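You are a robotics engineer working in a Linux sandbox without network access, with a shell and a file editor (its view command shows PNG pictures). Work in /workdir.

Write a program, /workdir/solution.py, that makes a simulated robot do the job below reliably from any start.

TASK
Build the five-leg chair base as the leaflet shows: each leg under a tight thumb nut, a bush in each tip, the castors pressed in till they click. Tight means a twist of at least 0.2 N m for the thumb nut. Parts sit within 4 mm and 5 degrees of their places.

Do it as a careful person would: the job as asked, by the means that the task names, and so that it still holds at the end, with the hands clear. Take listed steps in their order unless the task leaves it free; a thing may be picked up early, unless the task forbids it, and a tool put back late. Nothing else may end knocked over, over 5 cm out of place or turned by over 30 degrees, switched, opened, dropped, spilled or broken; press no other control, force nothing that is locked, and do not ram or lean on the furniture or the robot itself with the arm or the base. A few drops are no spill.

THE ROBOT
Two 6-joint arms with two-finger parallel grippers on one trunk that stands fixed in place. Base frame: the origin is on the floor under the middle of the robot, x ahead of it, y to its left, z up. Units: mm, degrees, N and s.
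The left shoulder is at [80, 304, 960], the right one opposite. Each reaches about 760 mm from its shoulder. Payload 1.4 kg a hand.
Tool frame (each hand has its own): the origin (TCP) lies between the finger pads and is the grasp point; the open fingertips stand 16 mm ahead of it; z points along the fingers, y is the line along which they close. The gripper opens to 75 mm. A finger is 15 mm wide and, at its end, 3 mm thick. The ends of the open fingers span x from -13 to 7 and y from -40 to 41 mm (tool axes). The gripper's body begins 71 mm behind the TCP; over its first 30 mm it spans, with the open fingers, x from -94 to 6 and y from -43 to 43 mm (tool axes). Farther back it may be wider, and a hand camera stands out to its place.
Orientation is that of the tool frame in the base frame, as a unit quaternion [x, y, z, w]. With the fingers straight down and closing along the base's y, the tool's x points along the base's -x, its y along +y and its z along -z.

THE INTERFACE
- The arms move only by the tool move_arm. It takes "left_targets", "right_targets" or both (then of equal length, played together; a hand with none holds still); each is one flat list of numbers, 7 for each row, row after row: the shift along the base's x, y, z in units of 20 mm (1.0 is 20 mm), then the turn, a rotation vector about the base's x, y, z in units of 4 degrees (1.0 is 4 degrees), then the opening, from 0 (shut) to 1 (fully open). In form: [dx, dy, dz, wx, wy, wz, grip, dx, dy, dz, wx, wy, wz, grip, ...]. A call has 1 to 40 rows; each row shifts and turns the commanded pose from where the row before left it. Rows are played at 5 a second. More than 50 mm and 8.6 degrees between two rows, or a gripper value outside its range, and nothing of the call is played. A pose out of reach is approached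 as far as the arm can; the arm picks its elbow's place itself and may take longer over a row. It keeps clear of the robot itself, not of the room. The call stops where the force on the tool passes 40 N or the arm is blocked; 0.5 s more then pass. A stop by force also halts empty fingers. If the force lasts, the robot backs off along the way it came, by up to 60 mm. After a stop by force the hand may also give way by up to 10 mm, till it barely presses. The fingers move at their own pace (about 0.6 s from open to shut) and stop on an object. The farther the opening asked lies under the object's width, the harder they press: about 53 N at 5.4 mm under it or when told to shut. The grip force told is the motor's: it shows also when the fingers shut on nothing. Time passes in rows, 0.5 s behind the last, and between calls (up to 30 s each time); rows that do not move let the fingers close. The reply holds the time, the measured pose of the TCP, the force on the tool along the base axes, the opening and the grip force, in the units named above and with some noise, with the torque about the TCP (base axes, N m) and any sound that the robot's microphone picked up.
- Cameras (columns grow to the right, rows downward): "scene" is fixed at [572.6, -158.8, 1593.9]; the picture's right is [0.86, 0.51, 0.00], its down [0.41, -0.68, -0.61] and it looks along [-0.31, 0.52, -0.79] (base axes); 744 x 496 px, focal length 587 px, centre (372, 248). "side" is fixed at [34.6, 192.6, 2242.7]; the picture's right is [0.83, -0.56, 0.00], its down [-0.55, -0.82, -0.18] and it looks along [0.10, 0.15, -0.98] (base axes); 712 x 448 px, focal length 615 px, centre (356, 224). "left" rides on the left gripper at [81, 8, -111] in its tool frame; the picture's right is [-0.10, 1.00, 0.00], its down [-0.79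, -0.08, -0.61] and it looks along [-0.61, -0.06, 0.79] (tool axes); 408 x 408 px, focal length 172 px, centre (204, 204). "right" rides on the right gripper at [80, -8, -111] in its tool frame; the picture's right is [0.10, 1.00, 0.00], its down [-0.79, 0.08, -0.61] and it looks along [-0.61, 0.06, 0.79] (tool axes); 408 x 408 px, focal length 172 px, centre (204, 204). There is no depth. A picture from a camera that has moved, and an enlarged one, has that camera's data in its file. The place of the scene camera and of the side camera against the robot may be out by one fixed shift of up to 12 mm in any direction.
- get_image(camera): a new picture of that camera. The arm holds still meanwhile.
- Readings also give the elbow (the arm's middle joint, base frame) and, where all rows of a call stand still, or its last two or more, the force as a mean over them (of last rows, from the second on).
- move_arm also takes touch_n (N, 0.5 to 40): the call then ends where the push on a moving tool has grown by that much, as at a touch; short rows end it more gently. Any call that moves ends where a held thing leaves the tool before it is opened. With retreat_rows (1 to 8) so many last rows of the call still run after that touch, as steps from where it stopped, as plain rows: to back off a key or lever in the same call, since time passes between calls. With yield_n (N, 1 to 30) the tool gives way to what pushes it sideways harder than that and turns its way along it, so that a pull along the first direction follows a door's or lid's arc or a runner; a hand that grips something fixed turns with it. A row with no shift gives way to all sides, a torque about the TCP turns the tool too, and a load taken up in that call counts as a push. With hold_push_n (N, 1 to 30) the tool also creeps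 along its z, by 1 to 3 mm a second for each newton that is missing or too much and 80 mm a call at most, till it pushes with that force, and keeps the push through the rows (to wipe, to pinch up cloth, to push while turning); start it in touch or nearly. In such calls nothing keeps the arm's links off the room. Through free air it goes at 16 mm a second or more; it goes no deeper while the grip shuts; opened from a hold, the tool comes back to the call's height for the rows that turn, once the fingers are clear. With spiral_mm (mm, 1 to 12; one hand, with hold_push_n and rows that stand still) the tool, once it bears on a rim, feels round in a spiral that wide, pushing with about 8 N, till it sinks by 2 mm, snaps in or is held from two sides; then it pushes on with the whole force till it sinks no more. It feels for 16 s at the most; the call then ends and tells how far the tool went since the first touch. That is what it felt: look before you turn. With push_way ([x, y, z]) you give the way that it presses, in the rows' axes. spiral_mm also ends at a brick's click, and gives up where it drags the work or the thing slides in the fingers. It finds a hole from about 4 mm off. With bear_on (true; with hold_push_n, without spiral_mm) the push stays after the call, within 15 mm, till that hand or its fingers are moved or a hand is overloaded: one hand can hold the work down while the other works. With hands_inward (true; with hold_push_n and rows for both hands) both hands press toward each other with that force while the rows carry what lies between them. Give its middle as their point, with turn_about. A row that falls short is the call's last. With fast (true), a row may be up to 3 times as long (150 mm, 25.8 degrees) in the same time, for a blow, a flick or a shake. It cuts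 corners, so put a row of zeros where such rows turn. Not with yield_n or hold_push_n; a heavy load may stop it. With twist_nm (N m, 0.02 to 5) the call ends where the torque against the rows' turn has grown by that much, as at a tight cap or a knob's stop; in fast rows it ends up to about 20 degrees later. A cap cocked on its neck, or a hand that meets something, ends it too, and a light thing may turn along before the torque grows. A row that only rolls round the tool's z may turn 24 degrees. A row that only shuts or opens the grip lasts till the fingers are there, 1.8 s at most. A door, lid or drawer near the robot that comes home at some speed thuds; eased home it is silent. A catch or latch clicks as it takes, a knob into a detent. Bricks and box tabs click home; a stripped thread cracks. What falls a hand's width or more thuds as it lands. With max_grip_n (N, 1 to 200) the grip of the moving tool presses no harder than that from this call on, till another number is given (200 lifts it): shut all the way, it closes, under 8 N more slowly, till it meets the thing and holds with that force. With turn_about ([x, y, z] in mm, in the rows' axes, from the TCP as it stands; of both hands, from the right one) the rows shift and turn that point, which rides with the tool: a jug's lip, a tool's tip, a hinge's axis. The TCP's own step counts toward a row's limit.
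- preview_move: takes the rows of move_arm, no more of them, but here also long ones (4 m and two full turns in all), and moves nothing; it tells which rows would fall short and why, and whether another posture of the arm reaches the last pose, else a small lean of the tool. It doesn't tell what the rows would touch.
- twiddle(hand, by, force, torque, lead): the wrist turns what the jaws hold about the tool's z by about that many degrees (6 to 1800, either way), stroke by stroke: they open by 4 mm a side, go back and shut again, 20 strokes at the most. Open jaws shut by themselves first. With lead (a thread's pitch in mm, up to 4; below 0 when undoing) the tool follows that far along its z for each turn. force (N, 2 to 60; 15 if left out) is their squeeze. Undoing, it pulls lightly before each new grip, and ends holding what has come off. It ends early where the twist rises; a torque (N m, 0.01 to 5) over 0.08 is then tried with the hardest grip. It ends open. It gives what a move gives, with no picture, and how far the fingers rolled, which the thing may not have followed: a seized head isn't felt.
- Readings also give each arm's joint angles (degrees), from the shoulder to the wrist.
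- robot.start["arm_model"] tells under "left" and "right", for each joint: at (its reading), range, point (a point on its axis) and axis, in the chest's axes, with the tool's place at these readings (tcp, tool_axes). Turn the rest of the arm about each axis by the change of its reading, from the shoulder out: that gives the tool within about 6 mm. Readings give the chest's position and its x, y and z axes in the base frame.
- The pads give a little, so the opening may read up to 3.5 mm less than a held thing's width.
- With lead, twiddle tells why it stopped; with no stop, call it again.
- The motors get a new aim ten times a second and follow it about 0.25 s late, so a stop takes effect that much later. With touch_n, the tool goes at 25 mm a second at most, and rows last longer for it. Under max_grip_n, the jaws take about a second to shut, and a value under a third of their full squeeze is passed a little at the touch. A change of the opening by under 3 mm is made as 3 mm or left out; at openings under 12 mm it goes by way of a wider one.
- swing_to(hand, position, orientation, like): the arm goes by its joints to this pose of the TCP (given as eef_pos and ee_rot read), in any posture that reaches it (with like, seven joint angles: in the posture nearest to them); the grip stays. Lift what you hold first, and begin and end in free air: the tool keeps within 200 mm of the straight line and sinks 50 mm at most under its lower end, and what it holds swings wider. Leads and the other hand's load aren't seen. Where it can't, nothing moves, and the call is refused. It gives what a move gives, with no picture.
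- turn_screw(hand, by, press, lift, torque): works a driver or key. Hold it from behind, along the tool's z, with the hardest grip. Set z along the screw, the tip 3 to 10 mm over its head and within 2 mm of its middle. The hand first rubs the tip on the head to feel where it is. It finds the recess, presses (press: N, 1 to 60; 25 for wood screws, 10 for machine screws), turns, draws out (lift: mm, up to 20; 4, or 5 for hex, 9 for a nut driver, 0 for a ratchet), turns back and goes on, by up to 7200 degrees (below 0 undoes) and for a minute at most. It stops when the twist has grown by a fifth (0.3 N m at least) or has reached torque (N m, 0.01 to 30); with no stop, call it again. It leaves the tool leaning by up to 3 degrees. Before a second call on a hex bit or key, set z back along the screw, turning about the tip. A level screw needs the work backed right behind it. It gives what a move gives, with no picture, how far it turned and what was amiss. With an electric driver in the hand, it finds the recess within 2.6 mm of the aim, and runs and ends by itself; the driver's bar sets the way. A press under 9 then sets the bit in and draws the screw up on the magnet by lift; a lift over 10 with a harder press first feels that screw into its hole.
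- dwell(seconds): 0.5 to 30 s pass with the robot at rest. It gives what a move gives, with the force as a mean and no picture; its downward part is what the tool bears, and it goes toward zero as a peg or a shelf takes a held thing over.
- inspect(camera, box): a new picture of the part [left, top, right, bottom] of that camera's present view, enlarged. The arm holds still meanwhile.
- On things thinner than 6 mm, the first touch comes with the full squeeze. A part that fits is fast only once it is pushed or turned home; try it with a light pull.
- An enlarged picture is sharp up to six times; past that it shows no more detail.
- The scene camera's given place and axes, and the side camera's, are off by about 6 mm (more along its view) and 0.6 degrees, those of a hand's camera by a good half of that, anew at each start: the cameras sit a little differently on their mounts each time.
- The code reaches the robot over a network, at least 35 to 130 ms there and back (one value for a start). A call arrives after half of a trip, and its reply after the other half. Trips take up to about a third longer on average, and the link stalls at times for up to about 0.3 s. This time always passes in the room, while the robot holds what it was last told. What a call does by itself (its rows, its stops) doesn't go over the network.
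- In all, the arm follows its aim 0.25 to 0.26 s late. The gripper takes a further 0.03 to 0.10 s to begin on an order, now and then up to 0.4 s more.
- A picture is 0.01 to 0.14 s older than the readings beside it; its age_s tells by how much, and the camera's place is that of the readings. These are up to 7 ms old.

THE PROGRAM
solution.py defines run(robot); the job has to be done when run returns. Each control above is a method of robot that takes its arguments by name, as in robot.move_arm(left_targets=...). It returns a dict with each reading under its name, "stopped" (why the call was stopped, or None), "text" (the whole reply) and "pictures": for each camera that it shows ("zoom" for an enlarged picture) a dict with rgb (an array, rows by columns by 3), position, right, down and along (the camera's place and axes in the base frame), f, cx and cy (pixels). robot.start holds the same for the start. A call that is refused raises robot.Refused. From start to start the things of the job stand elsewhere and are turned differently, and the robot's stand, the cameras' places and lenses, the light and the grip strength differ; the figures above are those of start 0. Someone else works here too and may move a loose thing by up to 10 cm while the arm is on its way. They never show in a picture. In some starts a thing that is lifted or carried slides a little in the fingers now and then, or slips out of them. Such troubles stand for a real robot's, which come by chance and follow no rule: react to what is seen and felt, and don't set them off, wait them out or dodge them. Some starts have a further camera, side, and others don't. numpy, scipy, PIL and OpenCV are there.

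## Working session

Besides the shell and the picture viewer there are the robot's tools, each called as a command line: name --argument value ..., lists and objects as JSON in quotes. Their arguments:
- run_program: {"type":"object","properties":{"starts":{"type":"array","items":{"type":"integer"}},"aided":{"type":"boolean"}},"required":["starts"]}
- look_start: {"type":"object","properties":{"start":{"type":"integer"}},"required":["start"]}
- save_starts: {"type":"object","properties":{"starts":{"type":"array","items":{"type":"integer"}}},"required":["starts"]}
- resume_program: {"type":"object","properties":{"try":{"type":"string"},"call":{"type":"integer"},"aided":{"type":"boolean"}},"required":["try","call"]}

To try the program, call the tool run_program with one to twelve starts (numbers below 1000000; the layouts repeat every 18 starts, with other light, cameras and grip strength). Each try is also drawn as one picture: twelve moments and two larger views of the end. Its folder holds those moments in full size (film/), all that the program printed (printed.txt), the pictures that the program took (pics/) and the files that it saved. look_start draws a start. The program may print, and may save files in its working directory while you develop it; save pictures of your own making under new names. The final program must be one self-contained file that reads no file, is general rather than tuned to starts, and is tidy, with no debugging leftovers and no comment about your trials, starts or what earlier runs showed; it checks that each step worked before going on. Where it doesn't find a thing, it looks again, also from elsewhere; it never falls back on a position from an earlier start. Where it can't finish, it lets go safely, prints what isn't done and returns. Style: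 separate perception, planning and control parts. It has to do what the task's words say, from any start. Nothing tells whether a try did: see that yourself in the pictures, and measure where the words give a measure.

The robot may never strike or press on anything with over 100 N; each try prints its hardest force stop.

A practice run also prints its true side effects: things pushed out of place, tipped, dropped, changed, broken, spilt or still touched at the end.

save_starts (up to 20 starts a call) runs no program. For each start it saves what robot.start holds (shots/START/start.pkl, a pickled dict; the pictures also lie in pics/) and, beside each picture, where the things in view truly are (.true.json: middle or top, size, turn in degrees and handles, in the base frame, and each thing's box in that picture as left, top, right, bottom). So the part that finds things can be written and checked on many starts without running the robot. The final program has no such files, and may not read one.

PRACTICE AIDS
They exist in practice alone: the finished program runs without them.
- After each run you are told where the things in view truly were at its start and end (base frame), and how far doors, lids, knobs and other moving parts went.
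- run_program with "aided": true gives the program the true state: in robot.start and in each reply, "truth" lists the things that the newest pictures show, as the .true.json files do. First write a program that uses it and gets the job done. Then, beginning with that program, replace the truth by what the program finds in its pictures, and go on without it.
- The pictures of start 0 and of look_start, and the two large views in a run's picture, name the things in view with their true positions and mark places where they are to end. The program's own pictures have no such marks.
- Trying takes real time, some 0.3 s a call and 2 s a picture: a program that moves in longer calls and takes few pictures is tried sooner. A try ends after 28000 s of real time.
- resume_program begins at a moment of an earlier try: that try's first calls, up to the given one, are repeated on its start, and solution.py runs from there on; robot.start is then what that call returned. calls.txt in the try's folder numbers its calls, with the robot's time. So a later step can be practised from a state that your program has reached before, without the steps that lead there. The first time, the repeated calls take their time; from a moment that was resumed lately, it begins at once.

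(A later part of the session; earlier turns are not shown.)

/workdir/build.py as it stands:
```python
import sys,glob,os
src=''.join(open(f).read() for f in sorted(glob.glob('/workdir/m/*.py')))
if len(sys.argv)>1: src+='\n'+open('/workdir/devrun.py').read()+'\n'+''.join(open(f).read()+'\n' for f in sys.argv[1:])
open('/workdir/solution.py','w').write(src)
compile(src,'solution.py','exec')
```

```bash
cd /workdir; grep -c "class Seating" m/75_skills.py; grep -c "def hub_costs" m/55_grasps.py; grep -c "def examine" m/70_looking.py; grep -c "place_under" m/40_parts.py; pgrep -fa t7.py; cat v/t7a.txt v/t7b.txt | sed 's/weakest//; s/\. / /g; s/\.\]/]/g' | cut -c1-170
```

```text
1
1
1
1
0 46s 36 tries; missing [0, 0, 0, 0]  ['nut [628 452 744] t12 63/0.73', 'nut [584 361 752] t0 71/0.78']
2 41s 28 tries; missing [0, 0, -1, 0]  ['bush [239 495 749] t77 50/0.65', 'bush [ 719 -106  756] t0 66/0.70', 'bush [ 440 -102  765] t0 75/0.70']
3 58s 51 tries; missing [-1, 0, -2, 0]  ['leg [ 183 -129  743] t90 49/0.64', 'bush [ 231 -380  732] t172 50/0.53', 'bush [ 235 -320  741] t74 56/0.70', 'nut [342 -69 750]
6 43s 49 tries; missing [-1, -1, -2, 0]  ['nut [ 257 -337  754] t90 30/0.57', 'bush [250 386 750] t87 33/0.53', 'bush [250 258 749] t87 34/0.54', 'nut [756 -37 752] t0 45
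7 36s 20 tries; missing [-1, 0, 0, 0]  ['leg [ 248 -268  751] t90 58/0.64', 'nut [ 640 -107  758] t0 67/0.80', 'nut [676 -56 758] t0 77/0.83']
8 41s 28 tries; missing [-1, -1, -1, 0]  ['leg [240 546 744] t175 31/0.62', 'nut [ 297 -226  754] t100 32/0.59', 'bush [ 250 -380  746] t77 38/0.55', 'bush [ 486 -103  76
10 39s 26 tries; missing [-1, 0, 0, 0]  ['leg [ 306 -113  749] t99 46/0.67', 'bush [420 -88 755] t0 66/0.67', 'nut [701   3 747] t0 73/0.82']
13 38s 24 tries; missing [-2, 0, 0, 0]  ['leg [ 250 -298  752] t90 50/0.60', 'bush [722 -87 751] t77 57/0.65', 'leg [ 292 -141  763] t82 67/0.69', 'nut [740 -20 750] t0 7
14 44s 26 tries; missing [-1, -1, -1, 0]  ['bush [281 631 761] t77 28/0.52', 'nut [215 510 751] t0 32/0.54', 'nut [ 507 -131  760] t0 58/0.89', 'leg [ 283 -152  764] t83 
16 40s 26 tries; missing [0, -1, 0, 0]  ['nut [295 563 753] t90 28/0.51', 'nut [ 731 -118  760] t0 65/0.73', 'nut [523 -84 760] t0 79/0.85']
17 45s 35 tries; missing [-3, -1, -1, -1]  ['nut [192 478 746] t90 35/0.58', 'bush [ 309 -205  755] t74 43/0.66', 'leg [ 187 -269  746] t90 52/0.62', 'leg [187 -14 746] t
18 71s 58 tries; missing [-1, -3, 0, 0]  ['nut [259 162 751] t90 23/0.50', 'nut [182 296 751] t90 27/0.55', 'nut [149 329 749] t94 45/0.62', 'leg [-90 504 751] t90 61/0.6
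19 55s 39 tries; missing [0, 0, 0, 0]  ['nut [ 686 -118  762] t0 63/0.70', 'bush [711 -26 754] t77 69/0.78']
20 44s 28 tries; missing [0, 0, 0, 0]  ['bush [ 296 -104  767] t0 87/0.82', 'nut [649 -34 759] t0 88/0.86']
21 49s 34 tries; missing [0, -1, 0, 0]  ['nut [235 204 744] t90 32/0.57', 'castor [ 350 -275  764] t52 57/0.76', 'nut [616 -84 751] t0 77/0.73']
22 55s 35 tries; missing [-1, 0, -1, 0]  ['bush [229 116 757] t77 46/0.64', 'nut [617 -67 765] t0 64/0.69', 'nut [748 -24 756] t0 65/0.71', 'nut [372 -29 765] t0 78/0.74'
23 50s 36 tries; missing [0, 0, 0, 0]  ['nut [740 -87 746] t0 65/0.71', 'nut [ 679 -117  755] t0 68/0.76']
24 59s 42 tries; missing [-1, -1, 0, 0]  ['nut [230 530 766] t0 35/0.58', 'nut [755 -46 766] t0 51/0.70', 'bush [518 -83 783] t0 55/0.78', 'leg [ 246 -281  769] t84 57/0.
25 68s 53 tries; missing [0, 0, 0, 0]  ['nut [ 655 -102  743] t0 49/0.64', 'castor [ 322 -209  754] t40 61/0.69']
26 46s 33 tries; missing [0, 0, 0, 0]  ['bush [ 739 -144  745] t77 45/0.77', 'bush [ 490 -106  761] t0 61/0.87']
27 43s 27 tries; missing [-1, 0, 0, 0]  ['leg [ 226 -222  752] t90 31/0.60', 'bush [ 392 -107  767] t0 74/0.72', 'nut [659 -68 759] t0 75/0.77']
28 63s 47 tries; missing [0, -1, 0, 0]  ['nut [215 334 757] t99 27/0.53', 'bush [387 -88 772] t0 71/0.71', 'nut [667   0 764] t0 74/0.76']
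29 58s 29 tries; missing [0, 0, 0, 0]  ['nut [746 -61 740] t0 58/0.64', 'bush [ 597 -101  757] t0 59/0.72']
30 55s 35 tries; missing [0, 1, 0, 0]  ['nut [ 430 -115  752] t0 66/0.72', 'nut [606 -14 752] t0 84/0.82']
31 49s 29 tries; missing [0, 0, -1, 0]  ['bush [235 373 755] t77 33/0.54', 'bush [ 721 -103  755] t77 72/0.75', 'nut [739 -36 753] t0 75/0.80']
32 42s 26 tries; missing [-1, 0, 0, 0]  ['leg [ 252 -297  755] t90 55/0.63', 'bush [727  21 754] t77 74/0.79', 'bush [310 -90 770] t0 77/0.73']
```

```bash
cd /workdir; ls; wc -l m/*.py x/*.py devrun.py build.py dev.py t10.py; ps aux | grep python | head
```

```text
build.py
cmd.py
dev.py
devrun.py
e1.py
e2.py
ed.py
exp1.py
exp2.py
exp3.py
exp4.py
fit1.pkl
fit1.py
fit2.pkl
fit2.py
fit3.py
fit4.py
fit5.py
fit6.py
jl.py
kinfit.py
last.sh
m
m_033
mon.sh
mont.py
p1.py
p2.py
pics
rt.py
runs
shots
show.py
solution.py
src
start0
t1.py
t10.py
t11.py
t12.py
t13.py
t14.py
t15.py
t16.py
t17.py
t18.py
t19.py
t2.py
t20.py
t21.py
t3.py
t4.py
t5.py
t6.py
t7.py
t8.py
t9.py
tab.py
v
x
    19 m/00_head.py
   104 m/10_geometry.py
   402 m/20_models.py
    68 m/25_errors.py
   306 m/30_vision.py
    64 m/35_search.py
   286 m/40_parts.py
   136 m/45_scene.py
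    81 m/50_space.py
   372 m/55_grasps.py
   253 m/60_control.py
   273 m/70_looking.py
   302 m/75_skills.py
   143 m/80_job.py
    97 x/hooks.py
     1 x/o.py
    14 x/s1.py
    70 devrun.py
     5 build.py
    45 dev.py
    29 t10.py
  3070 total
agent    12259  0.0  0.0   4320  2608 ?        S    22:16   0:00 grep python
```

```bash
cd /workdir; cat m/00_head.py m/10_geometry.py m/20_models.py m/25_errors.py
```

```text
"""Builds the five-leg chair base: legs, thumb nuts, bushes, castors.

Lengths are in mm and angles in degrees. A pose is a 4 x 4 matrix in the base
frame. The file has these parts: geometry, models, perception, planning,
control and the job itself.
"""
import collections
import contextlib
import functools
import itertools

import cv2
import numpy as np
from scipy.spatial.transform import Rotation


class Trouble(Exception):
    """A step could not be done as planned."""


# =============================================================================
# Geometry
# =============================================================================

UP = np.array([0.0, 0.0, 1.0])


def shift(x=0.0, y=0.0, z=0.0):
    """Pose of a pure shift; arrays give a stack of poses."""
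    x, y, z = np.broadcast_arrays(x, y, z)
    pose = np.tile(np.eye(4), x.shape + (1, 1))
    pose[..., 0, 3], pose[..., 1, 3], pose[..., 2, 3] = x, y, z
    return pose


def _turn(angle, i, j):
    angle = np.radians(angle)
    pose = np.tile(np.eye(4), np.shape(angle) + (1, 1))
    pose[..., i, i] = pose[..., j, j] = np.cos(angle)
    pose[..., j, i] = np.sin(angle)
    pose[..., i, j] = -np.sin(angle)
    return pose


def turn_x(angle):
    return _turn(angle, 1, 2)


def turn_y(angle):
    return _turn(angle, 2, 0)


def turn_z(angle):
    return _turn(angle, 0, 1)


def make_pose(position, rotation):
    pose = np.eye(4)
    pose[:3, :3], pose[:3, 3] = rotation, position
    return pose


def inverse(pose):
    result = np.array(pose)
    result[..., :3, :3] = np.swapaxes(pose[..., :3, :3], -1, -2)
    result[..., :3, 3] = -(result[..., :3, :3] @ pose[..., :3, 3:])[..., 0]
    return result


def transform(pose, points):
    """Points (n, 3) under a pose or a stack of poses; a single point stays one."""
    points = np.asarray(points, float)
    if points.ndim == 1:
        return pose[..., :3, :3] @ points + pose[..., :3, 3]
    return points @ np.swapaxes(pose[..., :3, :3], -1, -2) + pose[..., None, :3, 3]


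def nudge(step, pivot):
    """The motion that turns by step[3:] about the pivot and shifts by step[:3]."""
    rotation = Rotation.from_rotvec(step[3:], degrees=True).as_matrix()
    return make_pose(pivot - rotation @ pivot + step[:3], rotation)


def about_upright(point, angle):
    """The turn, or turns, about the upright through a point."""
    return shift(*point) @ turn_z(angle) @ shift(*-point)


def difference(goal, pose):
    """Shift and rotation vector that lead from a pose to the goal."""
    rotation = Rotation.from_matrix(goal[..., :3, :3] @ np.swapaxes(pose[..., :3, :3], -1, -2))
    return np.concatenate([goal[..., :3, 3] - pose[..., :3, 3], rotation.as_rotvec(degrees=True)], -1)


def blend(start, goal, share):
    return nudge(difference(goal, start) * share, start[:3, 3]) @ start


def length(vector):
    return np.linalg.norm(vector, axis=-1)


def unit(vector):
    return vector / np.maximum(length(vector), 1e-9)[..., None]


def heading(vector):
    return np.degrees(np.arctan2(vector[..., 1], vector[..., 0]))


def angle_between(a, b):
    return np.degrees(np.arccos(np.clip((unit(a) * unit(b)).sum(-1), -1, 1)))


def wrap(angle, period=360.0):
    return (angle + period / 2) % period - period / 2


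def righted(pose, axis, toward=UP):
    """The pose after the least turn about its origin that lays axis onto toward."""
    normal = unit(np.cross(axis, toward)) * angle_between(axis, toward)
    return nudge(np.r_[0, 0, 0, normal], pose[:3, 3]) @ pose


# =============================================================================
# Models of the parts
# =============================================================================

BOARD_HALF = np.array([205.0, 450.0])
BOARD_THICKNESS = 9.0
RACK_HEIGHT = 25.0
RACK_HOLES = [(-165.0 + 76 * k, -380.0, RACK_HEIGHT) for k in range(5)]
PEGS = [(-165.0 + 76 * k, -310.0, 0.0) for k in range(5)]
STUD_RADIUS = 58.0          # from the middle of the hub
STUD_TOP = 60.0
PAD_RADIUS = 185.0
CHANNEL_FLOOR = 26.0
LEG_HEIGHT = 22.0
LEG_HOLE, LEG_SOCKET = -60.7, 69.3
SOCKET_RADIUS = STUD_RADIUS - LEG_HOLE + LEG_SOCKET
NUT_COLLAR, NUT_HEIGHT = 6.0, 16.0
BUSH_BODY, BUSH_HEIGHT = 16.0, 22.0
CASTOR_STEM = 21.2
CASTOR_AXLE = np.array([16.8, 0.0, 30.7])
WHEEL_RADIUS, WHEEL_FACE = 24.9, 24.4


class Shape:
    """Solids of a part, and the edges by which it shows in a picture.

    A solid is a pose, half sizes and a flag: a box, or a cylinder along z.
    An outline is the pair of lines at which the side of a cylinder turns away.
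    """

    def __init__(self):
        self.solids, self.outlines = [], []
        self.points, self.tangents = np.zeros((0, 3)), np.zeros((0, 3))
        self.frame = np.eye(4)

    def _edge(self, points, tangents):
        self.points = np.r_[self.points, transform(self.frame, points)]
        self.tangents = np.r_[self.tangents, tangents @ self.frame[:3, :3].T]

    def line(self, start, end, count):
        start, end = np.array(start, float), np.array(end, float)
        shares = np.linspace(0, 1, count + 2)[1:-1, None]
        self._edge(start + shares * (end - start), np.tile(unit(end - start), (count, 1)))

    def circle(self, x, z, radius, count, arc=(0, 360)):
        angles = np.radians(arc[0] + (np.arange(count) + 0.5) * (arc[1] - arc[0]) / count)
        cos, sin, zero = np.cos(angles), np.sin(angles), np.zeros(count)
        self._edge(np.c_[x + radius * cos, radius * sin, z + zero], np.c_[-sin, cos, zero])

    def circles(self, x, rows):
        """Circles round one axis; a row is a height, a radius and a number of points."""
        for row in rows:
            self.circle(x, *row)

    def outline(self, x, z_range, radius, count):
        for z in np.linspace(*z_range, count + 2)[1:-1]:
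            self.outlines.append(np.r_[transform(self.frame, [x, 0, z]), self.frame[:3, 2], radius])

    def block(self, x_range, y_range, z_range):
        low, high = np.array([x_range, y_range, z_range], float).T
        self.solids.append((self.frame @ shift(*(low + high) / 2), (high - low) / 2, False))

    def rod(self, x, z_range, radius):
        half = np.array([radius, radius, (z_range[1] - z_range[0]) / 2])
        self.solids.append((self.frame @ shift(x, 0, sum(z_range) / 2), half, True))

    def box(self, x_range, y_range, z_range, counts):
        self.block(x_range, y_range, z_range)
        for y, z in itertools.product(y_range, z_range):
            self.line([x_range[0], y, z], [x_range[1], y, z], counts[0])
        for x, z in itertools.product(x_range, z_range):
            self.line([x, y_range[0], z], [x, y_range[1], z], counts[1])
        for x, y in itertools.product(x_range, y_range):
            self.line([x, y, z_range[0]], [x, y, z_range[1]], counts[2])

    def cylinder(self, x, z_range, radius, count, outline_count=3):
        self.rod(x, z_range, radius)
        self.outline(x, z_range, radius, outline_count)
        for z in z_range:
            self.circle(x, z, radius, count)

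    def edges(self, eye):
        """Edge points and their tangents as seen from one or many eyes (in the shape's frame)."""
        outlines = np.reshape(self.outlines, (-1, 7))
        centres, axes, radii = outlines[:, :3], outlines[:, 3:6], outlines[:, 6:]
        across = eye[..., None, :] - centres
        across -= axes * (across * axes).sum(-1, keepdims=True)
        cos = np.minimum(radii / np.maximum(length(across), 1e-6)[..., None], 1.0)
        middle = centres + radii * cos * unit(across)
        aside = radii * np.sqrt(1 - cos ** 2) * np.cross(axes, unit(across))
        fixed = np.broadcast_to(self.points, eye.shape[:-1] + self.points.shape)
        return np.concatenate([fixed, middle + aside, middle - aside], -2), np.r_[self.tangents, axes, axes]


def board_shape():
    """The board with its rack, label and pegs; the origin is the middle of its top."""
    shape = Shape()
    x, y = BOARD_HALF
    shape.box((-x, x), (-y, y), (-BOARD_THICKNESS, 0), (40, 90, 0))
    shape.box((-185, 159), (-395, -365), (0, RACK_HEIGHT), (36, 5, 3))
    shape.block((-202, -186), (320, 440), (-1, 0.1))
    for hole, peg in zip(RACK_HOLES, PEGS):
        shape.frame = shift(*hole)
        shape.circle(0, 0, 5.6, 10)
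        shape.frame = shift(*peg)
        shape.cylinder(0, (0, 9), 4.8, 8, 2)
    return shape


def hub_shape():
    """The hub on its star-shaped jig; the origin lies under its middle."""
    shape = Shape()
    for k in range(5):
        shape.frame = turn_z(72 * k)
        shape.block((30, 200), (-22, 22), (4, 15))
        shape.box((172.4, 197.7), (-18.7, 18.7), (15, 25.5), (5, 6, 2))
        shape.block((30, 87.5), (-16.6, 16.6), (15, CHANNEL_FLOOR))
        for z in (15, CHANNEL_FLOOR):
            shape.line([87.5, -16.6, z], [87.5, 16.6, z], 5)
        for side in (-1, 1):
            shape.block((34, 87.5), sorted((13.1 * side, 16.6 * side)), (CHANNEL_FLOOR, 38))
            for z in (4.3, 15):
                shape.line([50, 21.9 * side, z], [200, 21.9 * side, z], 10)
            shape.line([45, 16.6 * side, 15], [87.5, 16.6 * side, 15], 5)
            shape.line([34, 16.6 * side, 38], [87.5, 16.6 * side, 38], 7)
            shape.line([87.5, 16.6 * side, 15], [87.5, 16.6 * side, 38], 3)
        shape.rod(STUD_RADIUS, (CHANNEL_FLOOR, STUD_TOP - 1), 3.9)
        shape.outline(STUD_RADIUS, (CHANNEL_FLOOR, STUD_TOP - 2), 3.9, 7)
        shape.circle(STUD_RADIUS, STUD_TOP, 2.95, 6)
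        shape.circle(0, CHANNEL_FLOOR - 0.3, 46, 3, (22, 50))
    shape.frame = np.eye(4)
    shape.rod(0, (0, 15), 56)
    shape.rod(0, (15, CHANNEL_FLOOR), 46)
    shape.rod(0, (CHANNEL_FLOOR, 47.4), 29.5)
    shape.circles(0, [(47.4, 29.5, 36), (47.4, 25.2, 36)])
    return shape


def leg_shape():
    """A leg along x with the socket at +x; the origin is under its middle."""
    shape = Shape()
    shape.block((-83.5, LEG_SOCKET), (-12.4, 12.4), (0, LEG_HEIGHT))
    shape.rod(LEG_SOCKET, (0, LEG_HEIGHT), 14.4)
    shape.outline(LEG_SOCKET, (0, LEG_HEIGHT), 14.4, 4)
    for z in (0.2, LEG_HEIGHT - 0.2):
        for y in (-12.4, 12.4):
            shape.line([-83.5, y, z], [61, y, z], 18)
        shape.line([-83.5, -12.4, z], [-83.5, 12.4, z], 6)
        shape.circle(LEG_SOCKET, z, 14.4, 18, (-120, 120))
    for y in (-12.4, 12.4):
        shape.line([-83.5, y, 0], [-83.5, y, LEG_HEIGHT], 4)
    shape.circles(LEG_HOLE, [(0.6, 4.55, 14), (LEG_HEIGHT - 0.6, 4.55, 14)])
    shape.circle(LEG_SOCKET, LEG_HEIGHT - 0.9, 8.58, 24)
    return shape


def nut_shape():
    """A thumb nut, collar down; the origin is the middle of its foot."""
    shape = Shape()
    shape.rod(0, (NUT_COLLAR, NUT_HEIGHT), 13.2)
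    shape.outline(0, (NUT_COLLAR, NUT_HEIGHT), 13.35, 4)
    shape.cylinder(0, (0, NUT_COLLAR), 8.5, 12, 2)
    shape.circles(0, [(NUT_HEIGHT, 12.4, 18), (15.4, 12.95, 18), (6.5, 13.37, 28),
                      (NUT_HEIGHT, 4.98, 10), (15.33, 4.37, 10), (0.6, 4.4, 14)])
    return shape


def bush_shape():
    """A bush, flange up; the origin is the middle of its foot."""
    shape = Shape()
    shape.rod(0, (BUSH_BODY, BUSH_HEIGHT), 12.03)
    shape.outline(0, (BUSH_BODY, BUSH_HEIGHT), 12.03, 2)
    shape.rod(0, (0, BUSH_BODY), 8.34)
    shape.outline(0, (1, BUSH_BODY), 8.34, 6)
    shape.circles(0, [(BUSH_HEIGHT, 11.64, 18), (21.53, 12.03, 18), (16.3, 12.03, 28), (0.9, 8.34, 22),
                      (BUSH_HEIGHT, 6.78, 12), (20.76, 5.54, 12), (0, 5.54, 16)])
    return shape


def wheels_shape(centre=(0, 0, 0)):
    """The twin wheels of a castor and the hood between them, round their centre, the axle along y."""
    shape = Shape()
    for side in (-1, 1):
        shape.frame = shift(*centre) @ turn_x(90 * side)
        shape.rod(0, (9.7, WHEEL_FACE), WHEEL_RADIUS - 0.8)
        shape.outline(0, (11, 23), WHEEL_RADIUS, 3)
        shape.rod(0, (0, 5.7), 20.9)
        shape.outline(0, (0, 5.7), 20.9, 2)
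        shape.circles(0, [(9.7, 24.15, 32), (WHEEL_FACE, 22.9, 32), (WHEEL_FACE, 16.5, 16), (5.7, 20.9, 24)])
    shape.frame = np.eye(4)
    return shape


def castor_shape():
    """A castor, stem down and axle along y; the origin is the root of the stem."""
    shape = wheels_shape(CASTOR_AXLE)
    shape.rod(0, (-CASTOR_STEM, 0), 5.4)
    shape.outline(0, (-CASTOR_STEM + 2, 0), 5.4, 8)
    shape.rod(0, (1.8, 33.7), 9)
    shape.outline(0, (1.8, 33.7), 9, 8)
    shape.circles(0, [(-CASTOR_STEM, 4.4, 10), (-16.1, 5.4, 8), (0, 7.4, 10), (1.8, 9, 16), (33.7, 9, 16)])
    return shape


def leaflet_shape():
    """The leaflet, leaning back toward +x; the origin is the middle of its lower edge."""
    shape = Shape()
    shape.block((0, 130), (-211, 211), (0, 2))
    shape.frame = turn_y(31)
    shape.block((0, 3), (-211, 211), (0, 308))
    corners = [(0, -211, 0), (0, 211, 0), (0, 211, 308), (0, -211, 308)]
    for start, end in zip(corners, corners[1:] + corners[:1]):
        shape.line(start, end, 30)
    return shape


def mount_shape():
    """The robot's own plate, mast and shoulders (base frame)."""
    shape = Shape()
    shape.block((-72, 170), (-432, 432), (815, 883))
    shape.rod(-45, (883, 1500), 35)
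    for y in (-300, 300):
        shape.frame = shift(y=y)
        shape.rod(60, (883, 1200), 55)
    return shape


def offside_shape():
    """The table beyond the legs' end of the board, which is not surveyed (board's frame)."""
    shape = Shape()
    shape.block((-300, 300), (BOARD_HALF[1] + 25, 900), (0, 55))
    return shape


SHAPES = {"board": board_shape(), "hub": hub_shape(), "leg": leg_shape(), "nut": nut_shape(),
          "bush": bush_shape(), "castor": castor_shape(), "wheels": wheels_shape(),
          "leaflet": leaflet_shape(), "mount": mount_shape(), "offside": offside_shape()}


class Body:
    """A thing in the room: its kind and its pose."""

    def __init__(self, kind, pose, shape=None):
        self.kind, self.shape, self.pose = kind, shape or SHAPES[kind], np.array(pose)
        self.merit = self.support = 0.0         # how clearly it was seen

    @property
    def position(self):
        return self.pose[:3, 3]

    def points(self):
        return transform(self.pose, self.shape.points)

    def solids(self):
        return [(self.pose @ pose, half, is_round) for pose, half, is_round in self.shape.solids]


# =============================================================================
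# Model of the arms
# =============================================================================

MIRROR = {"left": -1, "right": 1}
JOINT_LOW = np.array([-145.0, -85.0, 23.0, -87.0, 4.0, -117.0])     # the elbow is kept a little bent
JOINT_HIGH = np.array([145.0, 116.0, 172.0, 87.0, 176.0, 117.0])
STRETCHED = 36.0            # with the elbow straighter than this, friction reads as a large force
UPPER_ARM, FOREARM, WRIST_LINK = 264.0, (-60.0, 245.0), 74.0
WRIST_TO_TCP = np.array([44.0, 0.0, 166.3])
FINGERTIP = 16.0
FULL_OPENING = 75.0
FINGERS_DOWN = turn_y(180)


def shoulder(side):
    return np.array([60.0, -300.0 * MIRROR[side], 960.0])


def link_poses(side, joints):
    """Poses of the six links and of the tool for one or many sets of joint angles."""
    q, mirror = np.moveaxis(np.asarray(joints, float), -1, 0), MIRROR[side]
    steps = [shift(*shoulder(side)) @ turn_z(mirror * q[0]),
             shift(20) @ turn_y(q[1]),
             shift(z=UPPER_ARM) @ turn_y(q[2]),
             shift(FOREARM[0], 0, FOREARM[1]) @ turn_y(q[3]),
             shift(z=WRIST_LINK) @ turn_x(mirror * (q[4] - 90)),
             turn_z(mirror * q[5]),
             shift(*WRIST_TO_TCP)]
    return list(itertools.accumulate(steps, np.matmul))


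def forward(side, joints):
    return link_poses(side, joints)[-1]


def backward(side, tool):
    """Joint angles for one or many tool poses; where the arm is too short, it is stretched toward them."""
    mirror = MIRROR[side]
    wrist = transform(tool, -WRIST_TO_TCP) - shoulder(side)
    swing = heading(wrist)
    local = turn_z(-swing) @ tool
    lean = -np.degrees(np.arcsin(np.clip(local[..., 1, 2], -1, 1)))
    pitch = np.degrees(np.arctan2(local[..., 0, 2], local[..., 2, 2])) % 360
    roll = heading((inverse(turn_y(pitch) @ turn_x(lean)) @ local)[..., :3, 0])
    out = length(wrist[..., :2]) - 20 - WRIST_LINK * np.sin(np.radians(pitch))
    up = wrist[..., 2] - WRIST_LINK * np.cos(np.radians(pitch))
    forearm = np.hypot(*FOREARM)
    cos = (out ** 2 + up ** 2 - UPPER_ARM ** 2 - forearm ** 2) / (2 * UPPER_ARM * forearm)
    bend = np.arccos(np.clip(cos, -1, 1))
    lift = np.degrees(np.arctan2(out, up)
                      - np.arctan2(forearm * np.sin(bend), UPPER_ARM + forearm * np.cos(bend)))
    elbow = np.degrees(bend + np.arctan2(-FOREARM[0], FOREARM[1]))
    return np.stack([mirror * swing, lift, elbow, pitch - lift - elbow,
                     90 + mirror * lean, mirror * roll], -1)


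def within_limits(joints):
    """Joint angles that can be held and leave the tool as nearly as may be where these put it."""
    too_straight = np.maximum(JOINT_LOW[2] - joints[..., 2:3], 0)
    return np.clip(joints + too_straight * [0, -0.49, 1, -0.51, 0, 0], JOINT_LOW, JOINT_HIGH)


def joint_axes(side, links):
    mirror = MIRROR[side]
    columns = [(2, mirror), (1, 1), (1, 1), (1, 1), (0, mirror), (2, mirror)]
    return np.array([sign * link[..., :3, column] for link, (column, sign) in zip(links, columns)])


def jacobian(side, joints, point=None):
    """Shift of a point on the tool (mm) and turn of the tool (degrees) for a degree of each joint."""
    links = link_poses(side, joints)
    axes = joint_axes(side, links)
    point = links[6][:3, 3] if point is None else point
    levers = point - np.array([link[:3, 3] for link in links[:6]])
    return np.c_[np.radians(np.cross(axes, levers)), axes].T


def gravity_torques(side, joints):
    """Rough torques (N m) that the arm's own weight puts on its joints."""
    links = link_poses(side, joints)
    axes, torques = joint_axes(side, links), np.zeros(np.shape(joints))
    masses = [(1.2, [0, 0, 132]), (1.0, [-50, 0, 122]), (0.45, [-50, 0, 60]), (0.4, [0, 0, 0]),
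              (0.7, [5, 0, 75])]
    for index, (mass, centre) in enumerate(masses, 1):
        place = transform(links[index], centre)
        for joint in range(1, index + 1):
            lever, axis = place - links[joint][..., :3, 3], axes[joint]
            torques[..., joint] += 9.81e-3 * mass * (lever[..., 0] * axis[..., 1] - lever[..., 1] * axis[..., 0])
    return torques


FINGER_PROFILE = [(16, -8, 3), (-12, -30, 7.5), (-36, -58, 18), (-48, -100, 22), (-68, -100, 24)]
FINGER_FRONT = 5.6          # each row above: z, the heel's x and the thickness there


def finger_shape(opening):
    """The outlines of both fingers as the hand's camera sees them (tool frame)."""
    shape = Shape()
    for side in (-1, 1):
        for start, end, count in [((5.6, 3.0, 11), (5.6, 7.0, -12), 10), ((5.5, 9.2, -17.7), (5.6, 15.4, -31.7), 6),
                                  ((3, 0.3, 16), (-6, 0.3, 16), 6), ((-8.5, 0.2, 14), (-18.3, 0.1, 1.2), 6),
                                  ((-18.3, 0.1, 1.2), (-36.4, 1.2, -19.4), 8)]:
            shape.line(*[(x, side * (opening / 2 + y), z) for x, y, z in (start, end)], count)
    return shape


def hand_hulls(opening):
    """The fingers and the gripper's body as convex pieces (corner points in the tool frame)."""
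    pieces = []
    for side, pair in itertools.product((-1, 1), zip(FINGER_PROFILE, FINGER_PROFILE[1:])):
        pieces.append([(x, side * (opening / 2 + y), z) for z, heel, thickness in pair
                       for x in (heel, FINGER_FRONT) for y in (0, thickness)])
    pieces.append(list(itertools.product((-94, 7), (-46, 46), (-90, -60))))
    pieces.append(list(itertools.product((-74, -14), (-31, 31), (-200, -90))))
    return [np.array(piece, float) for piece in pieces]


def finger_points(opening):
    """Points on the fingers' ends, close enough together to test for collisions (tool frame)."""
    levels = np.array([16, 10, 3, -4, -12, -20, -28])
    heels, thicknesses = (np.interp(-levels, -np.array(FINGER_PROFILE)[:, 0], np.array(FINGER_PROFILE)[:, k])
                          for k in (1, 2))
    return np.array([(x, side * (opening / 2 + y), z) for z, heel, thickness in zip(levels, heels, thicknesses)
                     for x in np.linspace(FINGER_FRONT, heel, int((FINGER_FRONT - heel) / 14) + 2)
                     for y in (0, thickness) for side in (-1, 1)])


def hand_points(side, opening):
    """Points on the rest of the hand and round its camera (tool frame)."""
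    fingers = [(x, way * (opening / 2 + y), z) for z, heel, thickness in FINGER_PROFILE[2:4]
               for x in np.linspace(FINGER_FRONT, heel, 4) for y in (0, thickness) for way in (-1, 1)]
    body = itertools.product((-94, -60, -27, 7), (-46, 0, 46), (-66, -100))
    wrist = itertools.product((-85, -3), (-40, 40), (-150, -200))
    ball = unit(np.array([way for way in itertools.product((-1, 0, 1), repeat=3) if any(way)], float))
    return np.r_[fingers, list(body), list(wrist), [80, -8 * MIRROR[side], -111] + 15 * ball, [[45, 0, -111]]]


def arm_hulls(links):
    """Boxes round the links and the hand (corner points in the base frame)."""
    boxes = [(1, (-50, 50), (-50, 50), (-50, 310)), (2, (-105, 45), (-50, 50), (-40, 290)),
             (3, (-95, 45), (-45, 45), (0, 115)), (6, (-105, 10), (-70, 70), (-170, 16)),
             (6, (0, 105), (-30, 30), (-150, -95))]
    return [transform(links[link], list(itertools.product(*ranges))) for link, *ranges in boxes]


class ArmErrors:
    """Where the tool and its camera truly are for given joint readings.

    The values are the shift and turn of the arm's foot, the offsets of the six
    joints, the shift and turn of the camera on its mount, and the sag of the big
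    and of the small joints. A sense tells, from -1 to 1, which way each joint last moved.
    """

    LIKELY = np.r_[np.zeros(18), 0.05, 0.45]
    SPREAD = np.r_[[15.0] * 3, [0.7] * 3, [2.0] * 6, [3.5] * 3, [0.5] * 3, 0.03, 0.15]
    BACKLASH = np.array([0.12, 0.07, 0.04, 0.03, 0.08, 0.06])
    SCATTER = np.diag([0.7] * 3 + [0.12] * 3) ** 2

    def __init__(self, side, stated_mount):
        self.side, self.stated_mount = side, stated_mount
        self.values, self.covariance = self.LIKELY.copy(), np.diag(self.SPREAD ** 2)
        self.sightings = []

    def foot(self, values=None):
        return nudge((self.values if values is None else values)[:6], shoulder(self.side))

    def _deviation(self, values, torques, sense):
        return values[6:12] + np.r_[0, values[[18, 18, 19, 19]], 0] * torques - self.BACKLASH * sense

    def mount(self, values=None):
        values = self.values if values is None else values
        return nudge(values[12:18], self.stated_mount[:3, 3]) @ self.stated_mount

    def links(self, joints, sense=0.0):
        true_joints = joints + self._deviation(self.values, gravity_torques(self.side, joints), sense)
        return self.foot() @ np.array(link_poses(self.side, true_joints))

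    def joints_for(self, tool, sense=0.0):
        """The readings at which the tool truly has this pose or these poses."""
        joints = backward(self.side, inverse(self.foot()) @ tool)
        return joints - self._deviation(self.values, gravity_torques(self.side, joints), sense)

    def _cameras(self, values, joints, sense):
        """Camera poses for rows of readings; a row of NaN stands for the tool's own frame."""
        true_joints = joints + self._deviation(values, gravity_torques(self.side, joints), sense)
        tools = self.foot(values) @ forward(self.side, true_joints)
        return np.where(np.isnan(tools[:, :1, 3:]), np.eye(4), tools) @ self.mount(values)

    def _slopes(self, joints, sense):
        cameras = self._cameras(self.values, joints, sense)
        slopes = [difference(self._cameras(self.values + step, joints, sense), cameras) / step.sum()
                  for step in np.diag(self.SPREAD) * 1e-3]
        return cameras, np.stack(slopes, -1)

    def camera_covariance(self, joints, sense):
        slopes = self._slopes(joints[None], sense[None])[1][0]
        return slopes @ self.covariance @ slopes.T + self.SCATTER

    def learn(self, joints, sense, camera_pose, covariance):
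        """Takes in where the camera was found at these readings, and fits all sightings anew."""
        self.sightings.append((joints, sense, camera_pose, np.linalg.inv(4 * covariance + self.SCATTER)))
        joints, sense, found, weights = (np.array(column) for column in zip(*self.sightings))
        for turn in range(6):
            cameras, slopes = self._slopes(joints, sense)
            misses = difference(found, cameras)
            surprise = np.einsum("ni,nij,nj->n", misses, weights, misses)
            trust = weights / (1 + (turn > 1) * surprise / 15)[:, None, None]
            self.covariance = np.linalg.inv(np.diag(self.SPREAD ** -2)
                                            + np.einsum("nia,nij,njb->ab", slopes, trust, slopes))
            self.values = self.values + self.covariance @ (
                np.einsum("nia,nij,nj->a", slopes, trust, misses) + (self.LIKELY - self.values) / self.SPREAD ** 2)
```

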